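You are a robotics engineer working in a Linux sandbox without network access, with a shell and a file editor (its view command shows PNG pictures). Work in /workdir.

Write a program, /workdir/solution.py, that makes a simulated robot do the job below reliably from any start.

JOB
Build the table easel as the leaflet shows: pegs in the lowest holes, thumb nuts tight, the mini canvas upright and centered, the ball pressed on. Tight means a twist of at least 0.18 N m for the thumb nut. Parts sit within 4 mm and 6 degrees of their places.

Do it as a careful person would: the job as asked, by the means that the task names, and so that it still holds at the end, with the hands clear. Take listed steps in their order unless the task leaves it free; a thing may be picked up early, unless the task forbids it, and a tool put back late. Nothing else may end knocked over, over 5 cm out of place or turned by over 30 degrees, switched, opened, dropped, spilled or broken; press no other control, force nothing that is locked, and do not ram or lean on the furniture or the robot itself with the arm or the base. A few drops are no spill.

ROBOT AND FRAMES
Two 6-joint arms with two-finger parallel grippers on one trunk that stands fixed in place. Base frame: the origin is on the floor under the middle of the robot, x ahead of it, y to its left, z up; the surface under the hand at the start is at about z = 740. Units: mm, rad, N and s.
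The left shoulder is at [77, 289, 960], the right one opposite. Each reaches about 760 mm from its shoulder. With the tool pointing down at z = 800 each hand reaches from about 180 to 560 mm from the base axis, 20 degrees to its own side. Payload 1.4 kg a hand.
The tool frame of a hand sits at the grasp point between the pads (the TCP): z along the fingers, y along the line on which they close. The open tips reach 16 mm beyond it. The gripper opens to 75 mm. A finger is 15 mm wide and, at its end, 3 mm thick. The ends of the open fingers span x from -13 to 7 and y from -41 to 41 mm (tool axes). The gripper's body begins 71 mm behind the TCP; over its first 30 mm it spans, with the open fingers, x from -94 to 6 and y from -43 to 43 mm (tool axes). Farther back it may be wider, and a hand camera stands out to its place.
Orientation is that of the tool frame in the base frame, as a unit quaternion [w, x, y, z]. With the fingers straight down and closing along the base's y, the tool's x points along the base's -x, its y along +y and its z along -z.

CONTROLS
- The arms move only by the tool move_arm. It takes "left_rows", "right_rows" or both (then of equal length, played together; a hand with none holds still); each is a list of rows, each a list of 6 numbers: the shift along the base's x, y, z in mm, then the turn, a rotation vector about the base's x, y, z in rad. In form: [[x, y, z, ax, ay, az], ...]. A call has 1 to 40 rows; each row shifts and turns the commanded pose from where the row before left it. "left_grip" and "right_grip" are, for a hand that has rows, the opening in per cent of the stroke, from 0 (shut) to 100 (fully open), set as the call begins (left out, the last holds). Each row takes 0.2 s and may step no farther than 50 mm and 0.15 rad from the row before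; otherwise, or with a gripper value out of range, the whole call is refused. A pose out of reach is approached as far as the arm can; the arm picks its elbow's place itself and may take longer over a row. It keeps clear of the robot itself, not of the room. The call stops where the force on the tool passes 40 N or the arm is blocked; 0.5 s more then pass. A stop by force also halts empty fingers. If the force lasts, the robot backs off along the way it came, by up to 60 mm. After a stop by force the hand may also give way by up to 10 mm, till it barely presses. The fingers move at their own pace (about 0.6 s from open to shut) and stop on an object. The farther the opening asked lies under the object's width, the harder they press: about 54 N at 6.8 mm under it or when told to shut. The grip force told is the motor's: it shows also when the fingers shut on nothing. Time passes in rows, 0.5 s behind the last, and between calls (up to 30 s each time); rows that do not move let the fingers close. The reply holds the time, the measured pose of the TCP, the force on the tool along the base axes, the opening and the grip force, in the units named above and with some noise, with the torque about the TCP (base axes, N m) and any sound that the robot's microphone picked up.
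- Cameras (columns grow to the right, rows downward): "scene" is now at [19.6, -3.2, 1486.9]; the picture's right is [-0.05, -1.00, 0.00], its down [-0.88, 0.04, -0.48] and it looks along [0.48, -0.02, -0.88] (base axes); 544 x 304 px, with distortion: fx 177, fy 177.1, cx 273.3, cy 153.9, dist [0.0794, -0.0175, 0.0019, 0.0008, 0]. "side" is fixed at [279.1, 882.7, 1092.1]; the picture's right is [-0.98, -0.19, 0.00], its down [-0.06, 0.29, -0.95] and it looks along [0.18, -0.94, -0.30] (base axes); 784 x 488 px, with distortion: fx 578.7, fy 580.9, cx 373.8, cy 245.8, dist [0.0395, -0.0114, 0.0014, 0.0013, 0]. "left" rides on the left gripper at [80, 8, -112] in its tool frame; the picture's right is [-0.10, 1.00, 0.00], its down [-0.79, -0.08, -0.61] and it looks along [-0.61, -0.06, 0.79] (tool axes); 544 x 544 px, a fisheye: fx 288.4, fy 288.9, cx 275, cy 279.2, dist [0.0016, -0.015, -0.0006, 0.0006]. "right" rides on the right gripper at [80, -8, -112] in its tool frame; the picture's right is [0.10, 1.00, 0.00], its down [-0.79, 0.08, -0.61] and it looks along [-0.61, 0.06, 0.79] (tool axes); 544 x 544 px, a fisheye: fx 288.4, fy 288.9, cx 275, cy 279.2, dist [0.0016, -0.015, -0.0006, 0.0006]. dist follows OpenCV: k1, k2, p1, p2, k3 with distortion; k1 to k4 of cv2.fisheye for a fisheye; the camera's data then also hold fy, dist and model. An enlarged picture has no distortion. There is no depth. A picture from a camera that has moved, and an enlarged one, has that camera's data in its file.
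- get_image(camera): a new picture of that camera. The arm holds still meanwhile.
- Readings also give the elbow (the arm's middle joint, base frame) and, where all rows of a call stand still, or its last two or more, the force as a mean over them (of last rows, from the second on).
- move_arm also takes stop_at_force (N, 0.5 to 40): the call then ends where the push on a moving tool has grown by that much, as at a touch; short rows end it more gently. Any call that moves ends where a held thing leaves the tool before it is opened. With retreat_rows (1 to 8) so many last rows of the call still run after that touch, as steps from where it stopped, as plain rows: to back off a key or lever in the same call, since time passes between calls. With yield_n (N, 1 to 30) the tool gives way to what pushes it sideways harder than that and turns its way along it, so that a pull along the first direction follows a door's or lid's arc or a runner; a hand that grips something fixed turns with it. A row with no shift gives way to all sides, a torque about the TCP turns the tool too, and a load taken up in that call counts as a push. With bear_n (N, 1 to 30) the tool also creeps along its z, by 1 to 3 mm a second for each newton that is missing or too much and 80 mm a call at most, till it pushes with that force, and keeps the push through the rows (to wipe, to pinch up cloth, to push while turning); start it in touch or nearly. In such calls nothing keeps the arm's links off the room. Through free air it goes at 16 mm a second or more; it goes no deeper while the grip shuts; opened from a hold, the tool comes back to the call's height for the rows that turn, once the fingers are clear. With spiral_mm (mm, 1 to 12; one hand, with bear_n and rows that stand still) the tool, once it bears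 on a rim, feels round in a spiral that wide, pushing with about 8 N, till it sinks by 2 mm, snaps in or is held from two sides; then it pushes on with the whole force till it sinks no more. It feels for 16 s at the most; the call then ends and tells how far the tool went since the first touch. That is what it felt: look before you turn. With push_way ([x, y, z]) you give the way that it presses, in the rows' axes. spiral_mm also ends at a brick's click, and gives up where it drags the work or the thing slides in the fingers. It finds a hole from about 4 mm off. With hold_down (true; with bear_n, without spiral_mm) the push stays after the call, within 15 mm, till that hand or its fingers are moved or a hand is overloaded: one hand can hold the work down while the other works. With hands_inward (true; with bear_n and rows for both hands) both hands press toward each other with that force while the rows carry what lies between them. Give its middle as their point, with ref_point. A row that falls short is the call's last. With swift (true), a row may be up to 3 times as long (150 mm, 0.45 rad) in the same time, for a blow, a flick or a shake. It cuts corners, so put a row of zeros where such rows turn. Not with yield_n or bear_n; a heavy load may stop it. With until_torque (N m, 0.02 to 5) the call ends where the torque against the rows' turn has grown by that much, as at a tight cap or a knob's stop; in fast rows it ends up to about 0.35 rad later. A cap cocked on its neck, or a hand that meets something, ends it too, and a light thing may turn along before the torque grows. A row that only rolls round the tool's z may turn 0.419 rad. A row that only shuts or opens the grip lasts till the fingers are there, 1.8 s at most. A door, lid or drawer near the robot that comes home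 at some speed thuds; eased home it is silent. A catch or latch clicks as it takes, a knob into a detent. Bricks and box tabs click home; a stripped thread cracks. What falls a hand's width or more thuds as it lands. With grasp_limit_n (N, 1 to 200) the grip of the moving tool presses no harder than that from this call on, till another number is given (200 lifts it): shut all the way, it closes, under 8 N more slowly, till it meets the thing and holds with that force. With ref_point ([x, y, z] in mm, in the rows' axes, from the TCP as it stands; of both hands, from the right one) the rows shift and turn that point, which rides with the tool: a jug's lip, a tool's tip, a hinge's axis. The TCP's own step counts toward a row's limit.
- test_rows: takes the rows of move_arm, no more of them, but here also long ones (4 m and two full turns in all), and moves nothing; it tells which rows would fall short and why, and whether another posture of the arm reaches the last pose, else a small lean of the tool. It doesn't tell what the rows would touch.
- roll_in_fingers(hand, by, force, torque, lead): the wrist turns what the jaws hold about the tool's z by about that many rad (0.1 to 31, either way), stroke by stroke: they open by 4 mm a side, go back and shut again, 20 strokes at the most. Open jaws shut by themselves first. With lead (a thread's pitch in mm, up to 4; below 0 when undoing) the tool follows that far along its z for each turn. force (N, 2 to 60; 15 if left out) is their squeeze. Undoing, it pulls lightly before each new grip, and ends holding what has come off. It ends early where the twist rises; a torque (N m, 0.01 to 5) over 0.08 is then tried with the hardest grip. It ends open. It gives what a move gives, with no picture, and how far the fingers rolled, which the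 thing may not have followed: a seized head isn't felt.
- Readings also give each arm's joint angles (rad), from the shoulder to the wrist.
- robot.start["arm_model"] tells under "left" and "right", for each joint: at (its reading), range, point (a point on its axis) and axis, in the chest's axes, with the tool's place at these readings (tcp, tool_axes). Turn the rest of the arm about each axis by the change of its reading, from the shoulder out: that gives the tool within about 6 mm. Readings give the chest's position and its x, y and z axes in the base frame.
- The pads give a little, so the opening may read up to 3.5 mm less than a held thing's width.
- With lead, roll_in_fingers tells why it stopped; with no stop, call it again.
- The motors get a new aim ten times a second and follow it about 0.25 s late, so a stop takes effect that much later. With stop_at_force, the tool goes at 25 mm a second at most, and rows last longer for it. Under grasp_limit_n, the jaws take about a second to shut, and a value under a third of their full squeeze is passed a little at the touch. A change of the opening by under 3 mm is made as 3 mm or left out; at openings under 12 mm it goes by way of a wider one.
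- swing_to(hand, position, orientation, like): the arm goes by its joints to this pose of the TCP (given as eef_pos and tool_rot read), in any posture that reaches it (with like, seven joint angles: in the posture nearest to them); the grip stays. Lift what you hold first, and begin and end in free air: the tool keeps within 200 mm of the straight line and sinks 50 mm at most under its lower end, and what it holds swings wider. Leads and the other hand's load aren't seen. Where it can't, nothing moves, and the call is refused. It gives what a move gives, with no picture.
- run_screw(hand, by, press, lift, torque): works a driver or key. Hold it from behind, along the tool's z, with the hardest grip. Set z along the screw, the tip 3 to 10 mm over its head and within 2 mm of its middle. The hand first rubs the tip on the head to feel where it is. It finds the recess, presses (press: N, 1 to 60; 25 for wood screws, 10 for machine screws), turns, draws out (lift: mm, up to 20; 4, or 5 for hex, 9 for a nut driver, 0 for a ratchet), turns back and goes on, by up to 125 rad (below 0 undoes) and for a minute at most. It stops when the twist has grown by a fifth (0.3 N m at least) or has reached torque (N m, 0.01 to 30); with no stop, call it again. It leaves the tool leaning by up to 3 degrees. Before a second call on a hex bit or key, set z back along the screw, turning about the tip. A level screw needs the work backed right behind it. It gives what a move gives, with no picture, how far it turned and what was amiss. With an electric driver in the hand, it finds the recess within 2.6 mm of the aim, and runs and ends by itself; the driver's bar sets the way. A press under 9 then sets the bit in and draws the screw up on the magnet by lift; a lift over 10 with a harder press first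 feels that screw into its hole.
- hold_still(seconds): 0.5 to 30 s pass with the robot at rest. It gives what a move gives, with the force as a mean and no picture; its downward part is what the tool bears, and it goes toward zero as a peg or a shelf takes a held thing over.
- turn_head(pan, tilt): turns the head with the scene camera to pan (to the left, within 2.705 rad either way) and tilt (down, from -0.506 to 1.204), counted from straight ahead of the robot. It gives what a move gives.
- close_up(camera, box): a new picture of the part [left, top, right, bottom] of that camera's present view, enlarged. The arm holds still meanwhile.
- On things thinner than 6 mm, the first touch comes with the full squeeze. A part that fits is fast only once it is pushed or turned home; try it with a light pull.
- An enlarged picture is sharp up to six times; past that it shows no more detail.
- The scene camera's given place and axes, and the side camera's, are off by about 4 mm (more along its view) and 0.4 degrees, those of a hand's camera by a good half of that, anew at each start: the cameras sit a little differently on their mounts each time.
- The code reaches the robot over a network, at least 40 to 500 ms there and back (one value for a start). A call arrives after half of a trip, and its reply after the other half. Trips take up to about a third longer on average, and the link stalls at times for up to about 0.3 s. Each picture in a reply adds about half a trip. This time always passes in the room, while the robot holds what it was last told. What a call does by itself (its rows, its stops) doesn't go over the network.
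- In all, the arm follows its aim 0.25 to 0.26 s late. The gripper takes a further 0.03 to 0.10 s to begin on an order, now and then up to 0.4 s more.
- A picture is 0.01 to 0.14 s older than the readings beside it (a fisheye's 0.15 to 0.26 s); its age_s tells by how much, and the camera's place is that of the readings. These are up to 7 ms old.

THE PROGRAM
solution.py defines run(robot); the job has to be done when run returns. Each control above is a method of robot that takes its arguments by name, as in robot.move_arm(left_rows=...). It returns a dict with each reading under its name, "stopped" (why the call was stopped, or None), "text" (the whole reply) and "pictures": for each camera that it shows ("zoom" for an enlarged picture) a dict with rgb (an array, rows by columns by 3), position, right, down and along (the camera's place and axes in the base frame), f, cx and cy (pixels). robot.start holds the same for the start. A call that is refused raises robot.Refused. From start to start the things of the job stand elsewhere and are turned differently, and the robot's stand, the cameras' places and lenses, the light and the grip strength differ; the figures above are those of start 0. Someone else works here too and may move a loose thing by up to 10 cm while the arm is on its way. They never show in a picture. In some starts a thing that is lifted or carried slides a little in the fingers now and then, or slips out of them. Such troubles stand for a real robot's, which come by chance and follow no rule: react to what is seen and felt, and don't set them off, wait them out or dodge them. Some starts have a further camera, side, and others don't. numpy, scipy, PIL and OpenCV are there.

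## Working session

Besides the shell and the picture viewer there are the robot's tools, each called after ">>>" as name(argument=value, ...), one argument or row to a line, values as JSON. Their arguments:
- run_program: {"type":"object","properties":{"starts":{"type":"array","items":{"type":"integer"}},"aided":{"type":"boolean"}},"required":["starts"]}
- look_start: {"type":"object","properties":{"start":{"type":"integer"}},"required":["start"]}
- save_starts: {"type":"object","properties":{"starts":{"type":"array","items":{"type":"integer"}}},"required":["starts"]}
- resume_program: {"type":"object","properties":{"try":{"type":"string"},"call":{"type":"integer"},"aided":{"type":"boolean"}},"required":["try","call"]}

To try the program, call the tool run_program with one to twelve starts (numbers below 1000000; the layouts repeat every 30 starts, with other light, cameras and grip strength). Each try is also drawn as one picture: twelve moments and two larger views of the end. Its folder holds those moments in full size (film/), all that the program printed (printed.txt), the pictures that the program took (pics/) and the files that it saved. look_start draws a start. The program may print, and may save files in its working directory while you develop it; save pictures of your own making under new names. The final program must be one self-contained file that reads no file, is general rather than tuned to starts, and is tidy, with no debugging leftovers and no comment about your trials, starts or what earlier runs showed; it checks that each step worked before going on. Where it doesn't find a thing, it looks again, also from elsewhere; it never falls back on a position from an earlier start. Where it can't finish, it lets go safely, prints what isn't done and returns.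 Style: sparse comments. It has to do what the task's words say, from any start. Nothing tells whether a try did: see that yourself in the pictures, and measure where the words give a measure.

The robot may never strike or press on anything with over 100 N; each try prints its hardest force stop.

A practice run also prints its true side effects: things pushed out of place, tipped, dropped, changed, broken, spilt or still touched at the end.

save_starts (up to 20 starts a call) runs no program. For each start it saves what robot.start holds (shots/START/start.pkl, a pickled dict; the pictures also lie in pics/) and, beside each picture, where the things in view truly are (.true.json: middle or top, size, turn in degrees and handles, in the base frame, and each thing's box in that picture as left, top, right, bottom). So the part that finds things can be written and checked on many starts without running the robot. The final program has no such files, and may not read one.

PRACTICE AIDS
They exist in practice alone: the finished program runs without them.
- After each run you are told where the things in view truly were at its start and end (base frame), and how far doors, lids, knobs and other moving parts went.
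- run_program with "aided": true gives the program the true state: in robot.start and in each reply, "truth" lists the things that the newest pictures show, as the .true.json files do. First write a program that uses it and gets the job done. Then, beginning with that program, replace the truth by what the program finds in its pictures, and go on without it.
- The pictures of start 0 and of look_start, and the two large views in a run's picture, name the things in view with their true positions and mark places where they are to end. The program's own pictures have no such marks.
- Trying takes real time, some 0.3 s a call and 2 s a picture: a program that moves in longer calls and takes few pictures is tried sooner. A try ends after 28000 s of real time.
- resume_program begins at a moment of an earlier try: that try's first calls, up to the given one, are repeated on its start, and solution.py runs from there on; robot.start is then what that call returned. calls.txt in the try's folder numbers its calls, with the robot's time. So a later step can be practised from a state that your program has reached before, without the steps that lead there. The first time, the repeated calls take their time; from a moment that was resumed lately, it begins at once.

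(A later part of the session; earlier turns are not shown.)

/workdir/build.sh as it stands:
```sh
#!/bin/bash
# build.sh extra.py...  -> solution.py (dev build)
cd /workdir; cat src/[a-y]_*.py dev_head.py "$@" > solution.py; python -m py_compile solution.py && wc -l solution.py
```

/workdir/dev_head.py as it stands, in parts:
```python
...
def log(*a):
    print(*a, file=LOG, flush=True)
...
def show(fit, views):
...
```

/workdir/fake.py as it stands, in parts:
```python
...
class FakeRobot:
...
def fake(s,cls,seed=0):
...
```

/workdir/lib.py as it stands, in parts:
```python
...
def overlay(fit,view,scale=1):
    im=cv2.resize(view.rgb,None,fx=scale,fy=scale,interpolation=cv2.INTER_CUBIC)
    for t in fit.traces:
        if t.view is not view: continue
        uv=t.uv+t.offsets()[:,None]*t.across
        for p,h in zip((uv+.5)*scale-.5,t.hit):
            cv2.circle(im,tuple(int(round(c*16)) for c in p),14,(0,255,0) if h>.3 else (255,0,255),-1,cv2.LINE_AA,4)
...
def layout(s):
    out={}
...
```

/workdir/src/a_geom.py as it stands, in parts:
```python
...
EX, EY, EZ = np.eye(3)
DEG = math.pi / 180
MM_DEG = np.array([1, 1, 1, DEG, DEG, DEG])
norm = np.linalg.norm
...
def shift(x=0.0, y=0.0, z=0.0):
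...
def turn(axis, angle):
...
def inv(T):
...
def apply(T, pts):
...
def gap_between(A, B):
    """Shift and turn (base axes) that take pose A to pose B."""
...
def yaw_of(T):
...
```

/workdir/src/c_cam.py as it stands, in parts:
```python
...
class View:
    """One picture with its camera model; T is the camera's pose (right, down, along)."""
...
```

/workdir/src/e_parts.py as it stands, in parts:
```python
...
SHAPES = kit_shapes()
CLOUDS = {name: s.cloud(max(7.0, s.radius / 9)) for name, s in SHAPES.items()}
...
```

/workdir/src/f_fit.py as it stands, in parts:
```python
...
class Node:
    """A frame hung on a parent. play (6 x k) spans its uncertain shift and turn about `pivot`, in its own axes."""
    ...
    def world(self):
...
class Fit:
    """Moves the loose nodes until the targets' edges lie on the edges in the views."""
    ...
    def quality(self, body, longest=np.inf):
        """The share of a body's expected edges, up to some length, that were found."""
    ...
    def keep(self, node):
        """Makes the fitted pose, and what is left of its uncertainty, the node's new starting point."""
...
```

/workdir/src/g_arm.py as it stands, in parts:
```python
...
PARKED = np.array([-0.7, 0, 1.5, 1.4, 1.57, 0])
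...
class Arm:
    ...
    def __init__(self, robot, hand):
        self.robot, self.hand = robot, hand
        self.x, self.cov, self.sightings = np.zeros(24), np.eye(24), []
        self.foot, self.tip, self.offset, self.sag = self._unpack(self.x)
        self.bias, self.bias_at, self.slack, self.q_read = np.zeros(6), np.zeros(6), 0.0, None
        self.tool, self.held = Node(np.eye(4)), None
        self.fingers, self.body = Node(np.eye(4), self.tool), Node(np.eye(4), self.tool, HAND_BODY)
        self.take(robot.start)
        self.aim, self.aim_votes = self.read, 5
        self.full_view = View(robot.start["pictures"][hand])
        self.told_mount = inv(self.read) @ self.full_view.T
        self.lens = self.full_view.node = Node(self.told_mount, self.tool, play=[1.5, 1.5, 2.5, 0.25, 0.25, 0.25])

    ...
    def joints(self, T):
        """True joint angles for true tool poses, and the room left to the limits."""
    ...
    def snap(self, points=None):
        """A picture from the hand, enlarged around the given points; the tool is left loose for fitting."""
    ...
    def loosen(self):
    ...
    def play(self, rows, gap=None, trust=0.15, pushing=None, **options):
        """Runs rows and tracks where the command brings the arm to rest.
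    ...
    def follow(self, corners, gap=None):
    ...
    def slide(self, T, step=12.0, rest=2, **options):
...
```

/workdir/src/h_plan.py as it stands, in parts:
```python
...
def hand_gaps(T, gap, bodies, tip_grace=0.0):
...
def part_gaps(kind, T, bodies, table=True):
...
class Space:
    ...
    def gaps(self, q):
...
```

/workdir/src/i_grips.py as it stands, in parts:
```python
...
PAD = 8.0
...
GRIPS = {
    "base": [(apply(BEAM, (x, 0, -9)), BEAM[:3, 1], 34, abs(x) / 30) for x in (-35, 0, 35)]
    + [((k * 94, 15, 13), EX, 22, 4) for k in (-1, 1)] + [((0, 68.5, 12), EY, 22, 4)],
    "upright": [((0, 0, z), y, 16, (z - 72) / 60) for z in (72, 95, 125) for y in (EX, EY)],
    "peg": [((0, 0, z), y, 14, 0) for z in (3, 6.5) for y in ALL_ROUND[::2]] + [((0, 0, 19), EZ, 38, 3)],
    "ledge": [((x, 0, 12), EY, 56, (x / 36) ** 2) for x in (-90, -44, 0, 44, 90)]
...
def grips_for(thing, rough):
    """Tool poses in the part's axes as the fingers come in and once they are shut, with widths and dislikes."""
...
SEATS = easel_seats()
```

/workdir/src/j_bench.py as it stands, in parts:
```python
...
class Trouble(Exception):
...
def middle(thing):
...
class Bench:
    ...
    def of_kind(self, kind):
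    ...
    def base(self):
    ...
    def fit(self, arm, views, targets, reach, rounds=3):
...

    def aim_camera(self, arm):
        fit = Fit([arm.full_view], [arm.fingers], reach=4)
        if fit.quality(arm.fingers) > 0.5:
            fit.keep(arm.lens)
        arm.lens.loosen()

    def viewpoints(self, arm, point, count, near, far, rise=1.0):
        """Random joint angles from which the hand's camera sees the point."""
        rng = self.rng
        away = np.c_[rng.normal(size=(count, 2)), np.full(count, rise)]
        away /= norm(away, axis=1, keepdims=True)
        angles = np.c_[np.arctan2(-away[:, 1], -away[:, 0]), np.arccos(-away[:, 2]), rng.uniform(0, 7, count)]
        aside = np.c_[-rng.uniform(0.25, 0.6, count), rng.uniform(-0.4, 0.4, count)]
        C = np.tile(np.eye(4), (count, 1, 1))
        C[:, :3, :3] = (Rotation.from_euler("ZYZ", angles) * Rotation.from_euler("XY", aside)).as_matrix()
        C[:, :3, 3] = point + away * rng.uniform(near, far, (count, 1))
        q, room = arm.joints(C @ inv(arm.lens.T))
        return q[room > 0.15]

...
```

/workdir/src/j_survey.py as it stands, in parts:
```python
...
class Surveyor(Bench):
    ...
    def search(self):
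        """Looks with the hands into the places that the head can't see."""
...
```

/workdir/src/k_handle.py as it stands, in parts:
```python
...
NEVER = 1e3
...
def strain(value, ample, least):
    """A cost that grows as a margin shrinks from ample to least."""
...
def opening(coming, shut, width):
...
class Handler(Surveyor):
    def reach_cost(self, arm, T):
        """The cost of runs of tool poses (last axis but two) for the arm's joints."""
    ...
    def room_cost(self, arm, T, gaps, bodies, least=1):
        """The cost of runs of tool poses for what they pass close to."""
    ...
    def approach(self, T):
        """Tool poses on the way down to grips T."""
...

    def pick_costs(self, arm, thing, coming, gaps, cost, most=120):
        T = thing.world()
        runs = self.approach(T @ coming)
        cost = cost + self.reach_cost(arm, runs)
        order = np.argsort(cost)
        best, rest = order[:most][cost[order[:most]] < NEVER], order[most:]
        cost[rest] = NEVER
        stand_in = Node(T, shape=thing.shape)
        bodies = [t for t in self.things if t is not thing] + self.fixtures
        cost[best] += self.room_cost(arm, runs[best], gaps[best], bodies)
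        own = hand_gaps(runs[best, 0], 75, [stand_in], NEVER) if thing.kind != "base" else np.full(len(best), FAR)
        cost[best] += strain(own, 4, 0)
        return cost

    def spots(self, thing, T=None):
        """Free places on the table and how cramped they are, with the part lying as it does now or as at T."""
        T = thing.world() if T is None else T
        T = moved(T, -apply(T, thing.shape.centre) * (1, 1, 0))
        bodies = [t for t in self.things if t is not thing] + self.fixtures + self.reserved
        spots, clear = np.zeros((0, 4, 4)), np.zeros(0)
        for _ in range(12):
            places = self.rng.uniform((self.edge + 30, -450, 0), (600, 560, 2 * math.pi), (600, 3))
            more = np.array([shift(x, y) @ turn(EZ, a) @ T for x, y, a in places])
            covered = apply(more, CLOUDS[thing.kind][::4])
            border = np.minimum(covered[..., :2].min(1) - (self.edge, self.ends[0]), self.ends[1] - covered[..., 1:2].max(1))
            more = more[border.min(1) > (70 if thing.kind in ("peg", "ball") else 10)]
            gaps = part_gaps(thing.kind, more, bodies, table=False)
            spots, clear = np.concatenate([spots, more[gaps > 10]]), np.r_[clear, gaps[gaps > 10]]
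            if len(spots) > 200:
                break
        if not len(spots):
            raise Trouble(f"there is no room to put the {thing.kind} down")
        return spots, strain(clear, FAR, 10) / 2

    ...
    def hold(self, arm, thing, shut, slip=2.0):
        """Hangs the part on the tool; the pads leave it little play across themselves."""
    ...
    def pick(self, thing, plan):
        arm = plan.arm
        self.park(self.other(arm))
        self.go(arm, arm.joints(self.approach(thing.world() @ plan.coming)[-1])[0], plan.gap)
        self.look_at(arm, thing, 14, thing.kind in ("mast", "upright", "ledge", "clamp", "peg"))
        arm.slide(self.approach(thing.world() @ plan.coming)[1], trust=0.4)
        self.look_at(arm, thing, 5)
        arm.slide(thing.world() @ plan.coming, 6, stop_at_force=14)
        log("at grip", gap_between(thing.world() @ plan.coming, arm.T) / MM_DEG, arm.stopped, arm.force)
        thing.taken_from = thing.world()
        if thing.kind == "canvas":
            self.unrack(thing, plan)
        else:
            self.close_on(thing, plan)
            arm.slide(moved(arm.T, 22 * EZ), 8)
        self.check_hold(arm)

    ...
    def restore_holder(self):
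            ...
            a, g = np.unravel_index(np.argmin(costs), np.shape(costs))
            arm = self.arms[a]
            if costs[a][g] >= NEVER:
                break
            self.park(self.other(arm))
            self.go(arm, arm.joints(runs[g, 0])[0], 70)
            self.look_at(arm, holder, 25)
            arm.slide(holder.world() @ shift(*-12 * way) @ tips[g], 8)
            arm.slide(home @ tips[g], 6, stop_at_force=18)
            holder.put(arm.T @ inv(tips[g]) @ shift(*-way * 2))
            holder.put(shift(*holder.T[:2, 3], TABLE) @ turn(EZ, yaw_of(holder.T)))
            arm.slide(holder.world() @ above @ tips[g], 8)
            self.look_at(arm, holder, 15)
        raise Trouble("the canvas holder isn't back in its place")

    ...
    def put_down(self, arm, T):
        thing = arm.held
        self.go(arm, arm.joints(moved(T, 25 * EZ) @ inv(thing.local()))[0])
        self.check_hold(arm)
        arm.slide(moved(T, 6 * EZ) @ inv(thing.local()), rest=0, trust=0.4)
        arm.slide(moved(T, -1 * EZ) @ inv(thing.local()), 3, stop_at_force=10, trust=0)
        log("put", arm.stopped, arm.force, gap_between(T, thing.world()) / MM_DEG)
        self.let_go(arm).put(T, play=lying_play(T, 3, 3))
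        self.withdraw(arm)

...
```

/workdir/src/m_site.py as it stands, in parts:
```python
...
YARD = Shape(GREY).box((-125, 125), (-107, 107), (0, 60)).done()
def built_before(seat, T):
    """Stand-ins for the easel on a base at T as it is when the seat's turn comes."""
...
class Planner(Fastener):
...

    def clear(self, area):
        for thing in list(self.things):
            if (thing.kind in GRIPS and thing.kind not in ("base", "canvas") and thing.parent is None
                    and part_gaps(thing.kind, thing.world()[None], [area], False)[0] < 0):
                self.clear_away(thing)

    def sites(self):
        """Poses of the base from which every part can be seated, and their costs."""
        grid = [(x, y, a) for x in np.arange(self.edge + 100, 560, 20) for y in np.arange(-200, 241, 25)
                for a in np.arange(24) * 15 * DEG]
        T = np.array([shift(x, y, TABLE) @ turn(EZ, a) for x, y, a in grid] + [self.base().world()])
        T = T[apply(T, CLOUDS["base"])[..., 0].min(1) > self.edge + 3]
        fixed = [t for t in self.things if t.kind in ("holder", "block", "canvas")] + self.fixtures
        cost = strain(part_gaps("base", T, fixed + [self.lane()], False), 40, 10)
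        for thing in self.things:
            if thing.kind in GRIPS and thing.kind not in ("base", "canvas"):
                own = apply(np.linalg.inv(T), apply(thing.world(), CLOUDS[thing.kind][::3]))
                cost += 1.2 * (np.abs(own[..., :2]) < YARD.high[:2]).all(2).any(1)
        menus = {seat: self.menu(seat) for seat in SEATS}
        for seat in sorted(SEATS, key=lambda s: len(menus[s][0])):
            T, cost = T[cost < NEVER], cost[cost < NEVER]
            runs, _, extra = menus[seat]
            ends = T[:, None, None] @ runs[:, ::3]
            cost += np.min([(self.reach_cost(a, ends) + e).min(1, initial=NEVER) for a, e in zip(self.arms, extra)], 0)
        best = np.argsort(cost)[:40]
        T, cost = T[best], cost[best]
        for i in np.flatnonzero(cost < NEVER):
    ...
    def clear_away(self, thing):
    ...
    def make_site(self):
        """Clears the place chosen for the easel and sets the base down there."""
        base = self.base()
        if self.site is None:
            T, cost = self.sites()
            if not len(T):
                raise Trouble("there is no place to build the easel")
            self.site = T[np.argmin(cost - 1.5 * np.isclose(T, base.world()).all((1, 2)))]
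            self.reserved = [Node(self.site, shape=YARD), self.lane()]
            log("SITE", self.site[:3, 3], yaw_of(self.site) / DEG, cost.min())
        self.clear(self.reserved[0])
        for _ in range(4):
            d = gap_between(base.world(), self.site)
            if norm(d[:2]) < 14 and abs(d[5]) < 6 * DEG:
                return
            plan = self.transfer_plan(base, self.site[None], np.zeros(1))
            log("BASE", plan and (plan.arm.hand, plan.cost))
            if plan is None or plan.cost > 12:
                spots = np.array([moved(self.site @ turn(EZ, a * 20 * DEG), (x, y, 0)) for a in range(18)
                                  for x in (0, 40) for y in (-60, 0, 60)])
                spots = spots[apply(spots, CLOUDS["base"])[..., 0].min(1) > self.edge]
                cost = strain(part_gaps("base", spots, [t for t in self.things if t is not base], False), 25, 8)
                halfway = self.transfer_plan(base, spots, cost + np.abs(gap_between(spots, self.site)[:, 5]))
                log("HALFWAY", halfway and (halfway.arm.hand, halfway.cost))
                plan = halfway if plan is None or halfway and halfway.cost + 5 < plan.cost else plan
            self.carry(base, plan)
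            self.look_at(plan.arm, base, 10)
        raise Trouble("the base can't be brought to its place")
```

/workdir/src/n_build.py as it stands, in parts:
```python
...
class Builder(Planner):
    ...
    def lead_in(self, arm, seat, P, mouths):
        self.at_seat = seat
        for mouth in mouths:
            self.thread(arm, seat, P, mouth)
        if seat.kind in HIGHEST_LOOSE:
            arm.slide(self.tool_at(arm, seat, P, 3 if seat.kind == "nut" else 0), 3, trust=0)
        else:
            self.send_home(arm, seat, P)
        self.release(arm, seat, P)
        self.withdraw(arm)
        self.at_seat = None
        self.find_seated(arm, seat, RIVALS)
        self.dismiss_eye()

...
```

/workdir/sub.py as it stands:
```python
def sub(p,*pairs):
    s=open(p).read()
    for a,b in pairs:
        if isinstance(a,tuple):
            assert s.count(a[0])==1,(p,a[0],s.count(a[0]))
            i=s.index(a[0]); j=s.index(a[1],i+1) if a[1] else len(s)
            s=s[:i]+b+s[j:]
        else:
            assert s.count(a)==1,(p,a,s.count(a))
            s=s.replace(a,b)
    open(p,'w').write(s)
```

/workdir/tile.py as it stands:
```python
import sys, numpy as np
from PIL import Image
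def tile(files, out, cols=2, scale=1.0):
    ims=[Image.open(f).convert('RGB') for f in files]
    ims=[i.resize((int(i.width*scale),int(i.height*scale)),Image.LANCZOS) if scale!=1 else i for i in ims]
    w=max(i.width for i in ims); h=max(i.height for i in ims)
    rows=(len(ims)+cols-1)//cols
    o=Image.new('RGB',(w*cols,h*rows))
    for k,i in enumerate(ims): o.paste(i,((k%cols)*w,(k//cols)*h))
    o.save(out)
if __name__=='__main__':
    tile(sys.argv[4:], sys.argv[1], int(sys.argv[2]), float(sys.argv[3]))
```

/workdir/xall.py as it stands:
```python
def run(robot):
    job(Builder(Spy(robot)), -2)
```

View /workdir/tmp/a.png

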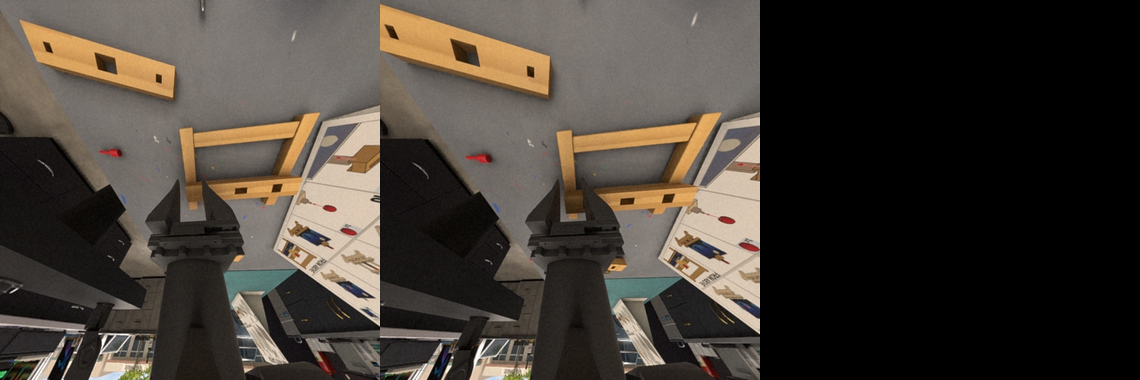

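```bash
cd /workdir && cat lib.py fake.py; ls runs/032_start5/*.pkl | xargs -n1 basename | tr '\n' ' '; sed -n 345,366p runs/032_start5/log.txt | cut -c1-150; python pic.py runs/032_start5 360 385 3 0.7
```

```text
import glob,pickle,json,time,sys,os
for _f in sorted(glob.glob('/workdir/src/[a-y]_*.py')): exec(compile(open(_f).read(),_f,'exec'))
np.set_printoptions(precision=2,suppress=True,linewidth=170)
NAMES={'easel base':'base','easel upright':'upright','ledge peg':'peg','canvas ledge':'ledge','cross rail':'rail','thumb nut':'nut','easel mast':'mast','mini canvas':'canvas','canvas clamp':'clamp','mast ball':'ball','canvas holder':'holder','peg holder':'block'}
def truth_pose(t):
    T=pose(t['centre'],rot(EZ*t['yaw']*DEG)@rot(EX*t['tilt']*DEG))
    if t['name']=='mini canvas': return T@turn(EX,-math.pi/2)@shift(0,0,-75)
    if t['name']=='ledge peg': T=T@turn(EX,math.pi)
    return T@shift(0,0,-t['size'][2]/2)
def overlay(fit,view,scale=1):
    im=cv2.resize(view.rgb,None,fx=scale,fy=scale,interpolation=cv2.INTER_CUBIC)
    for t in fit.traces:
        if t.view is not view: continue
        uv=t.uv+t.offsets()[:,None]*t.across
        for p,h in zip((uv+.5)*scale-.5,t.hit):
            cv2.circle(im,tuple(int(round(c*16)) for c in p),14,(0,255,0) if h>.3 else (255,0,255),-1,cv2.LINE_AA,4)
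    return im
def layout(s):
    out={}
    for f in glob.glob(f'/workdir/shots/{s}/pics/*.true.json'):
        for t in json.load(open(f))['things']:
            if t['name'] in NAMES: out[(t['name'],tuple(t['centre']))]=t
    return list(out.values())
exec(open('/workdir/lib.py').read())
VERB=[False]
def log(*a):
    if VERB[0]: print(*a)
def show(*a): pass
class FakeRobot:
    class Refused(Exception): pass
    def __init__(self,s):
        self.start=pickle.load(open(f'/workdir/shots/{s}/start.pkl','rb')); self.r={k:v for k,v in self.start.items() if k!='pictures'}; self.r['stopped']=None
        self.T={h:from_reading(self.start[h+'_eef_pos'],self.start[h+'_tool_rot']) for h in SIDE}; self.t=0
    def move_arm(self,**kw):
        for h in SIDE:
            for row in kw.get(h+'_rows',[]): self.T[h]=stepped(self.T[h],np.array(row)); self.t+=.2
            if h+'_grip' in kw: self.r[h+'_finger_gap']=kw[h+'_grip']*.75
            q=Rotation.from_matrix(self.T[h][:3,:3]).as_quat(); self.r[h+'_eef_pos']=self.T[h][:3,3]; self.r[h+'_tool_rot']=[q[3],*q[:3]]
        self.t+=.8
        return dict(self.r)
def fake(s,cls,seed=0):
    b=cls(FakeRobot(s)); rng=np.random.default_rng(seed*100+s)
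    b.things=[new_thing(NAMES[t['name']],truth_pose(t),1,1) for t in layout(s)]
    x=b.of_kind('block')[0].T[0,3]+340; b.edge=x-435
    b.fixtures=[Node(np.eye(4),shape=Shape(WHITE).solid([(x+40+a,y,z) for y in (-400,300) for a,z in ((0,740),(150,1010),(250,740))]).done())]
    for a in b.arms:
        a.x=np.clip(rng.normal(size=24),-1.6,1.6)*(seed>0); a.foot,a.tip,a.offset,a.sag=a._unpack(a.x); a._locate(); a.follow([PARKED+a.offset])
    return b
state_0.pkl state_0h.pkl state_1.pkl state_1h.pkl state_2.pkl state_2h.pkl state_3.pkl state_3h.pkl state_4.pkl state_p.pkl state_t347.pkl state_t372.pkl state_t396.pkl state_t420.pkl state_t443.pkl state_t467.pkl state_t491.pkl confirm mast 0.96 0.91
confirm ledge 0.97 0.99
confirm rail 0.76 0.97
confirm block 0.96 0.98
confirm clamp 0.9 0.97
confirm nut 0.95 0.9
confirm nut 0.92 0.84
confirm ball 0.86 1.0
DIRECT ledge right 3.78 [[-1.0, 0.0, 0.0, -44.0], [0.0, 1.0, 0.0, 0.0], [0.0, 0.0, -1.0, 20.0]]
look ledge 0.96 [1.47 0.78 1.45] [ 0.44 -1.54  0.    0.    0.   -0.21] [ 0.02  0.1   0.17 -0.06 -0.02 -0.01]
look ledge 0.95 [1.43] [-0.03  0.26  0.    0.    0.    0.02] [-0.   -0.07 -0.03 -0.02  0.08  0.  ]
at grip [0.08 0.39 0.87 0.2  0.1  0.15] None [-0.95 -0.42  2.89]
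shut 55.8 56 [-1.06  0.06  3.02]
hold ledge 0.42 [-0.57 -0.08  1.55  0.23 -4.12  1.37] 55.8
hold ledge 0.6 [  2.06  -1.23 -20.99   0.63  -5.24  -0.35] 55.8
hold ledge 0.54 [  2.24  -0.7  -23.37   0.64  -8.17  -1.19] 55.8
line up [1000.]
TROUBLE the ledge is held badly 
SAVED t372 call 372
hold ledge 0.54 [ 2.03 -0.03 -0.53 -0.11  1.02  0.02] 55.8
hold ledge 0.54 [ 2.28 -0.05 -0.25 -0.23  1.75  0.18] 55.8
hold ledge 0.66 [ 4.49 -0.78  8.18 -3.22  7.85  2.14] 55.8
[(361, '404_zoom.png'), (362, '405_zoom.png'), (363, '406_zoom.png'), (364, '407_zoom.png'), (366, '409_zoom.png'), (368, '411_zoom.png'), (372, '415_zoom.png'), (377, '420_zoom.png'), (385, '428_zoom.png')]
```

```bash
cd /workdir && cat > off.py <<'E'
exec(open('/workdir/fake.py').read())
from PIL import Image
class Null:
    calls=0
    class Refused(Exception): pass
def save(*a,**k): pass
def load(path):
    class U(pickle.Unpickler):
        def persistent_load(self, p):
            return Null() if p[0] == 'robot' else globals()[p[1]] if p[0] == 'class' else SHAPES[p[1]] if p[0] == 'shape' else SEATS[p[1]]
    b, calls, more = U(open('/workdir/runs/' + path, 'rb')).load()
    return b
def pic_of(d,call):
    calls=[l.split() for l in open(f'/workdir/runs/{d}/calls.txt')]
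    pc=[int(c[0]) for c in calls if c[3] in('close_up','get_image')]
    pics=sorted([p for p in glob.glob(f'/workdir/runs/{d}/pics/*.png') if not p.split('/')[-1].startswith('000_')],key=lambda p:int(p.split('/')[-1].split('_')[0]))
    p=dict(zip(pc[len(pc)-len(pics):],pics))[call]
    j=json.load(open(p[:-4]+'.json')); j['rgb']=np.array(Image.open(p).convert('RGB'))
    return View(j)
def write(*ims): cv2.imwrite('/workdir/tmp/a.png',np.hstack(ims)[...,::-1])
E
cat > tmp/t.py <<'E'
exec(open('/workdir/off.py').read())
b=load('032_start5/state_t372.pkl'); arm=b.arms[1]; th=arm.held
v=pic_of('032_start5',372); v.node=arm.lens
print(arm.lens.T-arm.told_mount)
shut=np.array([[-1.0, 0.0, 0.0, -44.0], [0.0, 1.0, 0.0, 0.0], [0.0, 0.0, -1.0, 20.0],[0,0,0,1]])
ims=[]
for a in (0,-4,-8,-12):
    b.hold(arm,th,shut@shift(z=PAD)@turn(EY,a*DEG)@shift(z=-PAD),2)
    b.fit(arm,[v],[th],6,2); fit=b.fit(arm,[v],[th],3,2); print(a,fit.quality(th),th.play@th.x/MM_DEG)
    ims.append(overlay(fit,v,3)[500:1150,620:1000])
write(*ims)
E
python tmp/t.py
```

```text
[[0. 0. 0. 0.]
 [0. 0. 0. 0.]
 [0. 0. 0. 0.]
 [0. 0. 0. 0.]]
0 0.424652273977136 [-0.57 -0.08  1.55  0.23 -4.12  1.37]
-4 0.43237904950239786 [ 0.75 -0.44 -1.89  0.14 -4.58  0.97]
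-8 0.4378634083747443 [ 0.98 -0.41 -1.92 -0.14 -8.3   1.05]
-12 0.3333408565387359 [ 0.46  0.07  1.08 -0.9  -4.51 -0.34]
```

View /workdir/tmp/a.png

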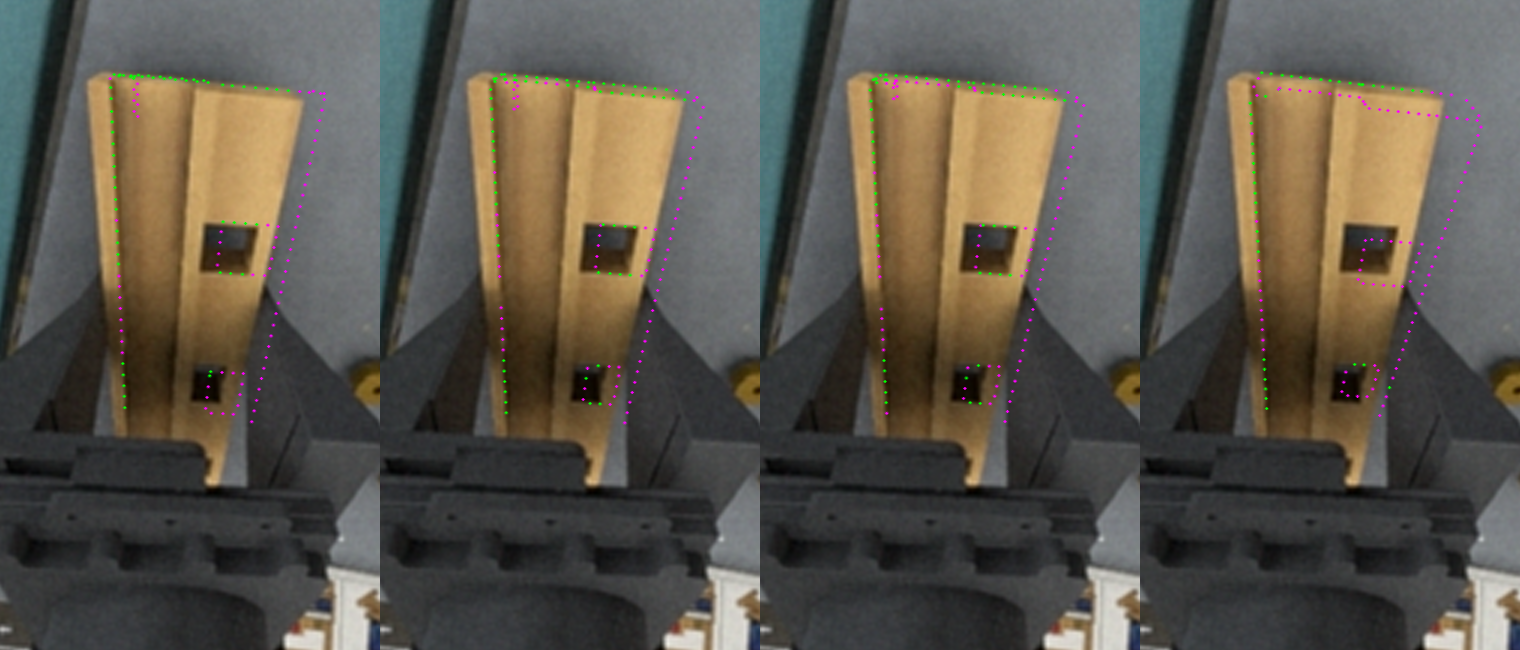

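```bash
cd /workdir && ls shots | tr '\n' ' '; cat > tmp/t.py <<'E'
exec(open('/workdir/off.py').read())
for s in sorted(map(int,os.listdir('shots'))):
    b=Bench(FakeRobot(s)); out=[]
    for arm in b.arms:
        for reach in (4,9):
            arm.lens.x[:]=0
            fit=Fit([arm.full_view],[arm.fingers],reach=reach)
            out.append(f"{fit.quality(arm.fingers):.2f} {np.round(arm.lens.play@arm.lens.x/MM_DEG,1)[:3]}")
    print(s,*out)
E
python tmp/t.py
```

```text
0 1 10 11 12 13 14 15 16 17 18 19 2 3 4 5 6 7 8 9 0 0.93 [-0.5 -0.3  0.4] 0.93 [-0.5 -0.3  0.4] 0.91 [ 1.7 -2.1 -3.3] 0.91 [ 1.7 -2.1 -3.3]
1 0.93 [-3.3 -0.1  0. ] 0.93 [-3.3 -0.1  0. ] 0.93 [0.8 0.2 0.4] 0.93 [0.8 0.2 0.4]
2 0.93 [-2.8 -0.3  0.3] 0.93 [-2.8 -0.3  0.3] 0.94 [ 0.8 -3.2 -2.1] 0.94 [ 0.8 -3.2 -2.1]
3 0.91 [ 1.9 -0.   4.6] 0.91 [ 1.9 -0.   4.6] 0.91 [1.3 0.5 0.7] 0.91 [1.3 0.5 0.7]
4 0.91 [ 0.6 -2.1  0.7] 0.91 [ 0.6 -2.1  0.7] 0.92 [-0.4  1.  -4. ] 0.92 [-0.4  1.  -4. ]
5 0.92 [-0.1 -0.4  3.1] 0.92 [-0.1 -0.4  3.1] 0.33 [ 2.3 -2.   6.1] 0.88 [ 5.5 -0.9 -7.1]
6 0.91 [-0.7 -0.9 -1.9] 0.91 [-0.7 -0.9 -1.9] 0.93 [-2.5 -2.   3.1] 0.94 [-2.5 -2.   3.1]
7 0.82 [-0.5 -0.9 -1.4] 0.82 [-0.5 -0.9 -1.4] 0.90 [-1.6 -1.  -1.2] 0.90 [-1.6 -1.  -1.2]
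8 0.82 [ 1.7 -2.5 -4.3] 0.82 [ 1.7 -2.5 -4.3] 0.92 [-0.9  0.4 -1.8] 0.92 [-0.9  0.4 -1.8]
9 0.93 [-0.9  1.2  1.9] 0.93 [-0.9  1.2  1.9] 0.91 [ 0.8  0.1 -5.5] 0.91 [ 0.8  0.1 -5.5]
10 0.91 [-1.8 -1.8  1.1] 0.91 [-1.8 -1.8  1.1] 0.89 [0.3 0.9 0. ] 0.89 [0.3 0.9 0. ]
11 0.92 [ 0.4 -0.8  3.1] 0.92 [ 0.4 -0.8  3.1] 0.92 [-1.1 -1.9 -0.5] 0.92 [-1.1 -1.9 -0.5]
12 0.93 [-0.5 -4.2 -2.1] 0.93 [-0.5 -4.2 -2.1] 0.92 [-0.2 -0.  -3.8] 0.92 [-0.3 -0.  -3.8]
13 0.93 [ 1.  -1.7  0.8] 0.93 [ 1.  -1.7  0.8] 0.92 [ 0.3  0.2 -6.1] 0.92 [ 0.3  0.2 -6.1]
14 0.90 [-2.2  0.1 -3.3] 0.90 [-2.2  0.1 -3.3] 0.91 [ 1.4  0.5 -1.7] 0.91 [ 1.4  0.5 -1.7]
15 0.84 [-0.7 -1.   1.8] 0.84 [-0.7 -1.   1.8] 0.93 [ 0.2 -2.9  1.8] 0.93 [ 0.2 -2.9  1.8]
16 0.93 [-1.3 -1.  -1.5] 0.93 [-1.3 -1.  -1.5] 0.90 [-0.2 -1.3 -3.4] 0.90 [-0.2 -1.3 -3.4]
17 0.91 [-0.1 -2.7 -1.5] 0.91 [-0.1 -2.7 -1.5] 0.90 [-1.  -0.4  0.6] 0.90 [-1.  -0.4  0.6]
18 0.92 [-2.2  1.4  2.1] 0.92 [-2.2  1.4  2.1] 0.93 [ 1.1 -1.6  1.9] 0.93 [ 1.1 -1.6  1.9]
19 0.91 [-1.3 -0.5  3.6] 0.91 [-1.3 -0.5  3.6] 0.93 [-1.4  0.9 -2.3] 0.92 [-1.4  0.9 -2.3]
```

```bash
cd /workdir && python - <<'E'
from sub import sub
sub('src/j_bench.py',(("    def aim_camera(self, arm):","    def viewpoints"),'''    def aim_camera(self, arm):
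        """Finds how the camera sits on its mount from where the fingers show."""
        view = arm.full_view
        for _ in range(3):
            fit = Fit([view], [arm.fingers], reach=11, rounds=4)
            if fit.quality(arm.fingers) > 0.7:
                fit.keep(arm.lens)
                break
            arm.lens.x[:] = 0
            arm.follow([PARKED + self.rng.uniform(-0.4, 0.4) * np.eye(6)[5]])
            view = arm.snap()
            arm.tool.loosen()
        arm.lens.loosen()

'''))
sub('src/g_arm.py',("play=[1.5, 1.5, 2.5, 0.25, 0.25, 0.25]","play=[2, 2, 3.3, 0.25, 0.25, 0.25]"))
sub('src/k_handle.py',("arm.slide(thing.world() @ plan.coming, 6, stop_at_force=14)","arm.slide(thing.world() @ plan.coming, 4)"),
("3, stop_at_force=10, trust=0)","3, trust=0)"),("6, stop_at_force=18)","5)"),
("""        thing.taken_from = thing.world()
""","""        if norm(gap_between(thing.world() @ plan.coming, arm.T)[:3]) > 7:
            raise Trouble(f"the fingers don't get down to the {thing.kind}")
        thing.taken_from = thing.world()
"""))
E
grep -h "^at grip" runs/032_start*/log.txt | grep -v stopped | python -c "
import sys,re,numpy as np
a=np.array([[float(x) for x in re.search(r'\[(.*?)\]',l).group(1).split()] for l in sys.stdin]); print(np.percentile(np.linalg.norm(a[:,:3],axis=1),[50,90,100]), a.mean(0), a.std(0))"
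cat > tmp/t.py <<'E'
exec(open('/workdir/off.py').read())
for s in range(20):
    L=layout(s); print(s,[t['centre'] for t in L if t['name']=='ledge peg'], [t['centre'] for t in L if t['centre'][0]<235 and t['name']!='ledge peg'])
b=load('032_start8/state_3.pkl'); print(b.edge,[(t.kind,middle(t)) for t in b.things if t.parent is None], b.base().world())
E
python tmp/t.py; python tile.py tmp/a.png 2 1.2 shots/8/pics/000_scene.png shots/8/pics/000_side.png 2>/dev/null || python tile.py tmp/a.png 1 2 shots/8/pics/000_scene.png
```

```text
[1.11184531 1.89950365 3.08527146] [-0.16688312 -0.02753247  0.59168831  0.01818182  0.04779221  0.04194805] [0.705491   0.54767076 0.72774764 0.19624876 0.20993891 0.22089569]
0 [[523.0, -274.0, 747.0], [379.0, -59.0, 747.0]] []
1 [[392.0, -389.0, 747.0], [378.0, 53.0, 747.0]] []
2 [[388.0, -104.0, 747.0], [440.0, -213.0, 747.0]] []
3 [[492.0, -24.0, 747.0], [395.0, -169.0, 747.0]] []
4 [[318.0, 257.0, 747.0], [305.0, -113.0, 747.0]] []
5 [[371.0, 83.0, 747.0], [315.0, 114.0, 747.0]] []
6 [[367.0, 24.0, 747.0], [493.0, -357.0, 747.0]] []
7 [[422.0, -200.0, 747.0], [445.0, -118.0, 747.0]] []
8 [[188.0, 57.0, 747.0], [397.0, -271.0, 747.0]] []
9 [[312.0, -65.0, 747.0], [618.0, -171.0, 747.0]] []
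10 [[339.0, -432.0, 747.0], [605.0, -144.0, 747.0]] []
11 [[394.0, -135.0, 747.0], [294.0, -24.0, 747.0]] [[231.0, 456.0, 746.0]]
12 [[547.0, -42.0, 747.0], [556.0, 23.0, 747.0]] []
13 [[685.0, -170.0, 747.0], [508.0, -366.0, 747.0]] []
14 [[353.0, -443.0, 747.0], [377.0, -371.0, 747.0]] []
15 [[528.0, 34.0, 747.0], [544.0, -110.0, 747.0]] []
16 [[681.0, -245.0, 747.0], [368.0, -107.0, 747.0]] []
17 [[334.0, -237.0, 747.0], [265.0, -238.0, 747.0]] []
18 [[537.0, -128.0, 747.0], [247.0, 133.0, 747.0]] [[233.0, 516.0, 746.0]]
19 [[310.0, 7.0, 747.0], [414.0, -367.0, 747.0]] []
184.5 [('holder', array([582.65, 365.36, 755.  ])), ('canvas', array([582.  , 365.49, 821.  ])), ('base', array([327.29,  -3.3 , 765.88])), ('ledge', array([ 466.46, -422.75,  750.  ])), ('rail', array([ 280.95, -159.95,  748.  ])), ('clamp', array([ 512.92, -303.11,  753.5 ])), ('mast', array([234.71, 416.38, 746.  ])), ('nut', array([ 309.99, -397.22,  747.  ])), ('nut', array([ 577.93, -158.34,  747.  ])), ('ball', array([514.21,   8.22, 751.45])), ('block', array([ 255.52, -251.3 ,  755.  ])), ('peg', array([180.61,  55.68, 747.04]))] [[ -0.87  -0.5    0.   327.29]
 [  0.5   -0.87   0.    -3.3 ]
 [  0.     0.     1.   740.  ]
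 [  0.     0.     0.     1.  ]]
```

View /workdir/tmp/a.png

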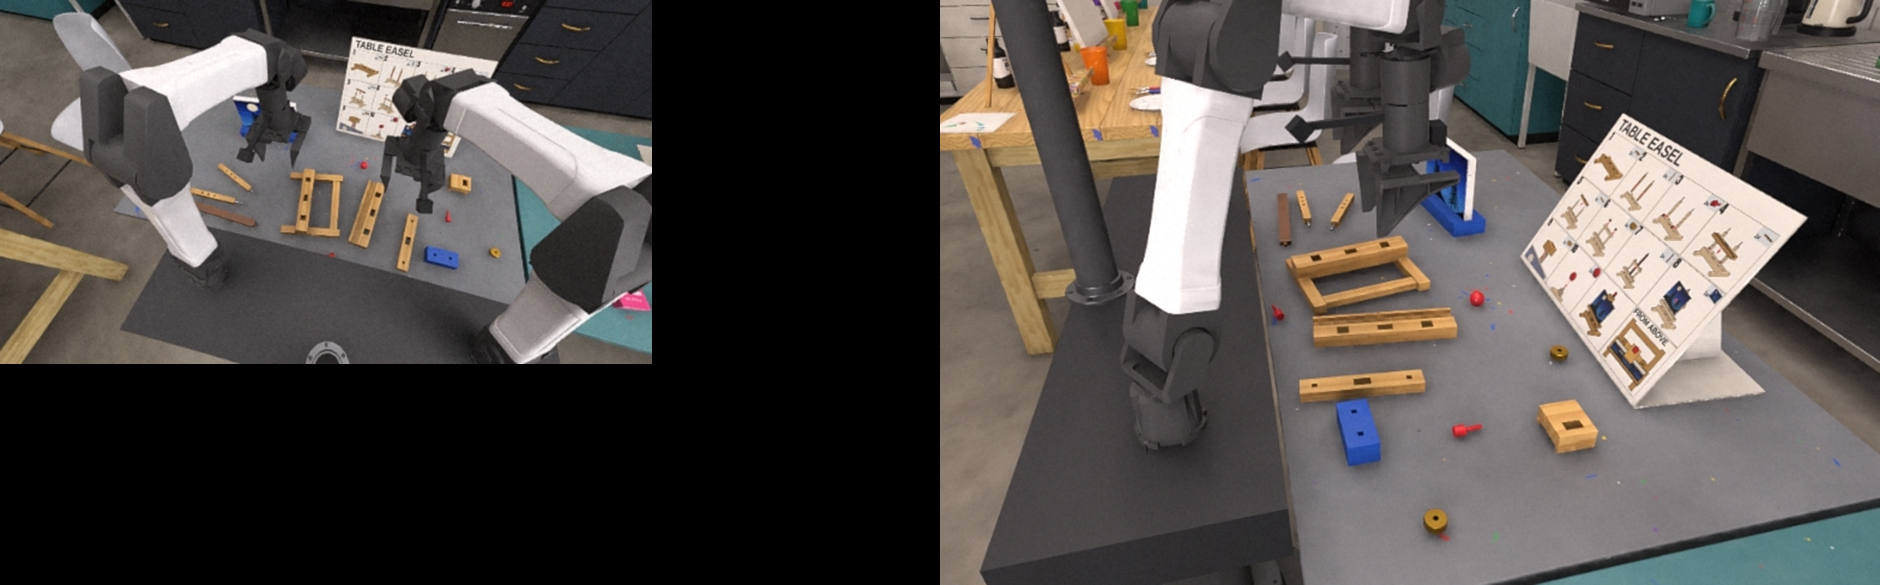

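```bash
cd /workdir && python - <<'E'
from sub import sub
sub('src/k_handle.py',(("    def pick_costs(","    def spots("),'''    def pick_costs(self, arm, thing, coming, gaps, cost, bodies=None):
        """What grips cost for taking a part; those that can't beat the best found count as impossible."""
        T, found = thing.world(), np.full(len(cost), NEVER)
        runs = self.approach(T @ coming)
        cost = cost + self.reach_cost(arm, runs)
        bodies = [t for t in bodies or self.things if t is not thing] + self.fixtures
        order = np.argsort(cost)[:(cost < NEVER).sum()]
        for k in np.split(order, range(120, len(order), 120)):
            if not k.size or found.min() < cost[k[0]] + 1:
                break
            found[k] = cost[k] + self.room_cost(arm, runs[k], gaps[k], bodies)
            if thing.kind != "base":
                found[k] += strain(hand_gaps(runs[k, 0], 75, [Node(T, shape=thing.shape)], NEVER), 4, 0)
        return found

    def taking_cost(self, thing, bodies=None):
        coming, shut, width, dislike = grips_for(thing, True)
        return min(self.pick_costs(arm, thing, coming, opening(coming, shut, width), dislike, bodies).min()
                   for arm in self.arms)

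'''))
sub('src/m_site.py',(("    def clear(self, area):","    def sites("),'''    def movables(self):
        return [t for t in self.things if t.kind in GRIPS and t.kind not in ("base", "canvas") and t.parent is None]

    def clear(self, area):
        for thing in self.movables():
            if part_gaps(thing.kind, thing.world()[None], [area], False)[0] < 0:
                self.clear_away(thing)

    def hemmed_in(self, thing):
        """Whether the easel, once it has grown, would keep the hands from a part."""
        seat = [s for s in SEATS if s.kind == thing.kind][-1]
        later = self.taking_cost(thing, [t for t in self.things if t.kind != "base"] + built_before(seat, self.site))
        return later > 8 and later > self.taking_cost(thing) + 4

'''),
("""        for thing in self.things:
            if thing.kind in GRIPS and thing.kind not in ("base", "canvas"):
                own = apply(np.linalg.inv(T), apply(thing.world(), CLOUDS[thing.kind][::3]))
                cost += 1.2 * (np.abs(own[..., :2]) < YARD.high[:2]).all(2).any(1)
""","""        for thing in self.movables():
            own = apply(np.linalg.inv(T), apply(thing.world(), CLOUDS[thing.kind][::3]))
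            cost += 1.2 * (np.abs(own[..., :2]) < YARD.high[:2]).all(2).any(1)
"""),
("""        self.clear(self.reserved[0])
""","""        self.clear(self.reserved[0])
        for thing in self.movables():
            if self.hemmed_in(thing):
                log("HEMMED", thing.kind)
                self.clear_away(thing)
"""))
E
cat > tmp/t.py <<'E'
exec(open('/workdir/off.py').read())
from multiprocessing import Pool
def f(s):
    b=fake(s,Builder,1); t0=time.time()
    c=[(t.kind,round(float(b.taking_cost(t)),1),middle(t)[:2].round().tolist()) for t in b.things if t.kind in GRIPS]
    return s,[x for x in c if x[1]>4],round(time.time()-t0,1)
for r in Pool(8).map(f,range(20)): print(r)
E
nproc; OMP_NUM_THREADS=1 python tmp/t.py
```

```text
2
(0, [], 9.3)
(1, [('canvas', 10.7, [738.0, 366.0]), ('clamp', 1000.0, [723.0, 56.0]), ('ball', 6.0, [729.0, -206.0])], 8.3)
(2, [('canvas', 8.0, [721.0, 381.0])], 9.6)
(3, [], 10.9)
(4, [], 9.5)
(5, [('canvas', 4.8, [611.0, 493.0])], 9.5)
(6, [('canvas', 4.8, [614.0, 456.0])], 9.7)
(7, [], 10.5)
(8, [('peg', 4.4, [188.0, 57.0])], 9.5)
(9, [], 8.6)
(10, [], 8.7)
(11, [], 9.1)
(12, [('canvas', 4.8, [591.0, 535.0])], 8.7)
(13, [('peg', 6.3, [685.0, -170.0]), ('canvas', 6.4, [709.0, 358.0])], 7.8)
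(14, [], 8.2)
(15, [], 8.3)
(16, [('peg', 5.3, [681.0, -245.0]), ('canvas', 7.6, [685.0, 443.0])], 4.6)
(17, [('canvas', 4.8, [597.0, 306.0])], 4.8)
(18, [('canvas', 4.8, [586.0, 461.0])], 4.8)
(19, [], 4.7)
```

```bash
cd /workdir && cat > tmp/t.py <<'E'
exec(open('/workdir/off.py').read())
b=fake(1,Builder,0); th=b.of_kind('clamp')[0]; print(yaw_of(th.T)/DEG, b.fixtures[0].shape.low, b.fixtures[0].shape.high, [(t.kind,middle(t)) for t in b.things if norm(middle(t)-middle(th))<200])
coming, shut, width, dislike = grips_for(th, True)
arm=b.arms[0]; runs=b.approach(th.world()@coming); q,room=arm.joints(runs)
r=room.min(1); o=np.argsort(-r)[:12]
for i in o: print(room[i], runs[i,0,:3,2], runs[i,0,:3,1], width[i], dislike[i].round(1), b.room_cost(arm,runs[i:i+1],opening(coming,shut,width)[i:i+1],[t for t in b.things if t is not th]+b.fixtures), hand_gaps(runs[i:i+1,0],75,[th],NEVER))
E
python tmp/t.py; ./build.sh x10.py xall.py;  python tile.py tmp/a.png 1 2 shots/1/pics/000_scene.png
```

```text
-112.0 [ 790. -400.  740.] [1040.  300. 1010.] [('base', array([551.  , 133.  , 765.88])), ('clamp', array([723.,  56., 753.]))]
[0.3  0.4  0.53] [ 0.83 -0.07 -0.56] [0.34 0.85 0.41] 50 8.8 [1000.] [6.37]
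[0.25 0.34 0.47] [ 0.64 -0.53 -0.56] [ 0.34  0.85 -0.41] 50 8.8 [1000.] [6.37]
[0.23 0.33 0.47] [ 0.78 -0.18 -0.6 ] [0.37 0.91 0.21] 50 4.2 [1000.] [3.94]
[0.23 0.32 0.46] [ 0.74 -0.3  -0.61] [0.37 0.93 0.  ] 50 1.8 [1000.] [6.75]
[0.21 0.31 0.43] [ 0.81 -0.04 -0.59] [0.34 0.85 0.41] 50 8.7 [1000.] [7.91]
[0.21 0.3  0.44] [ 0.69 -0.41 -0.6 ] [ 0.37  0.91 -0.21] 50 4.2 [1000.] [3.94]
[0.19 0.29 0.43] [ 0.83 -0.07 -0.56] [0.34 0.85 0.41] 50 8.2 [1000.] [6.37]
[0.16 0.25 0.37] [ 0.61 -0.53 -0.59] [ 0.34  0.85 -0.41] 50 8.7 [1000.] [7.91]
[0.15 0.25 0.38] [ 0.76 -0.16 -0.63] [0.37 0.91 0.21] 50 4.2 [1000.] [10.]
[0.15 0.24 0.37] [ 0.71 -0.29 -0.64] [0.37 0.93 0.  ] 50 1.8 [1000.] [12.8]
[0.14 0.23 0.36] [ 0.64 -0.53 -0.56] [ 0.34  0.85 -0.41] 50 8.2 [1000.] [6.37]
[0.13 0.22 0.34] [ 0.79 -0.   -0.61] [0. 1. 0.] 50 6.2 [1000.] [6.32]
2596 solution.py
```

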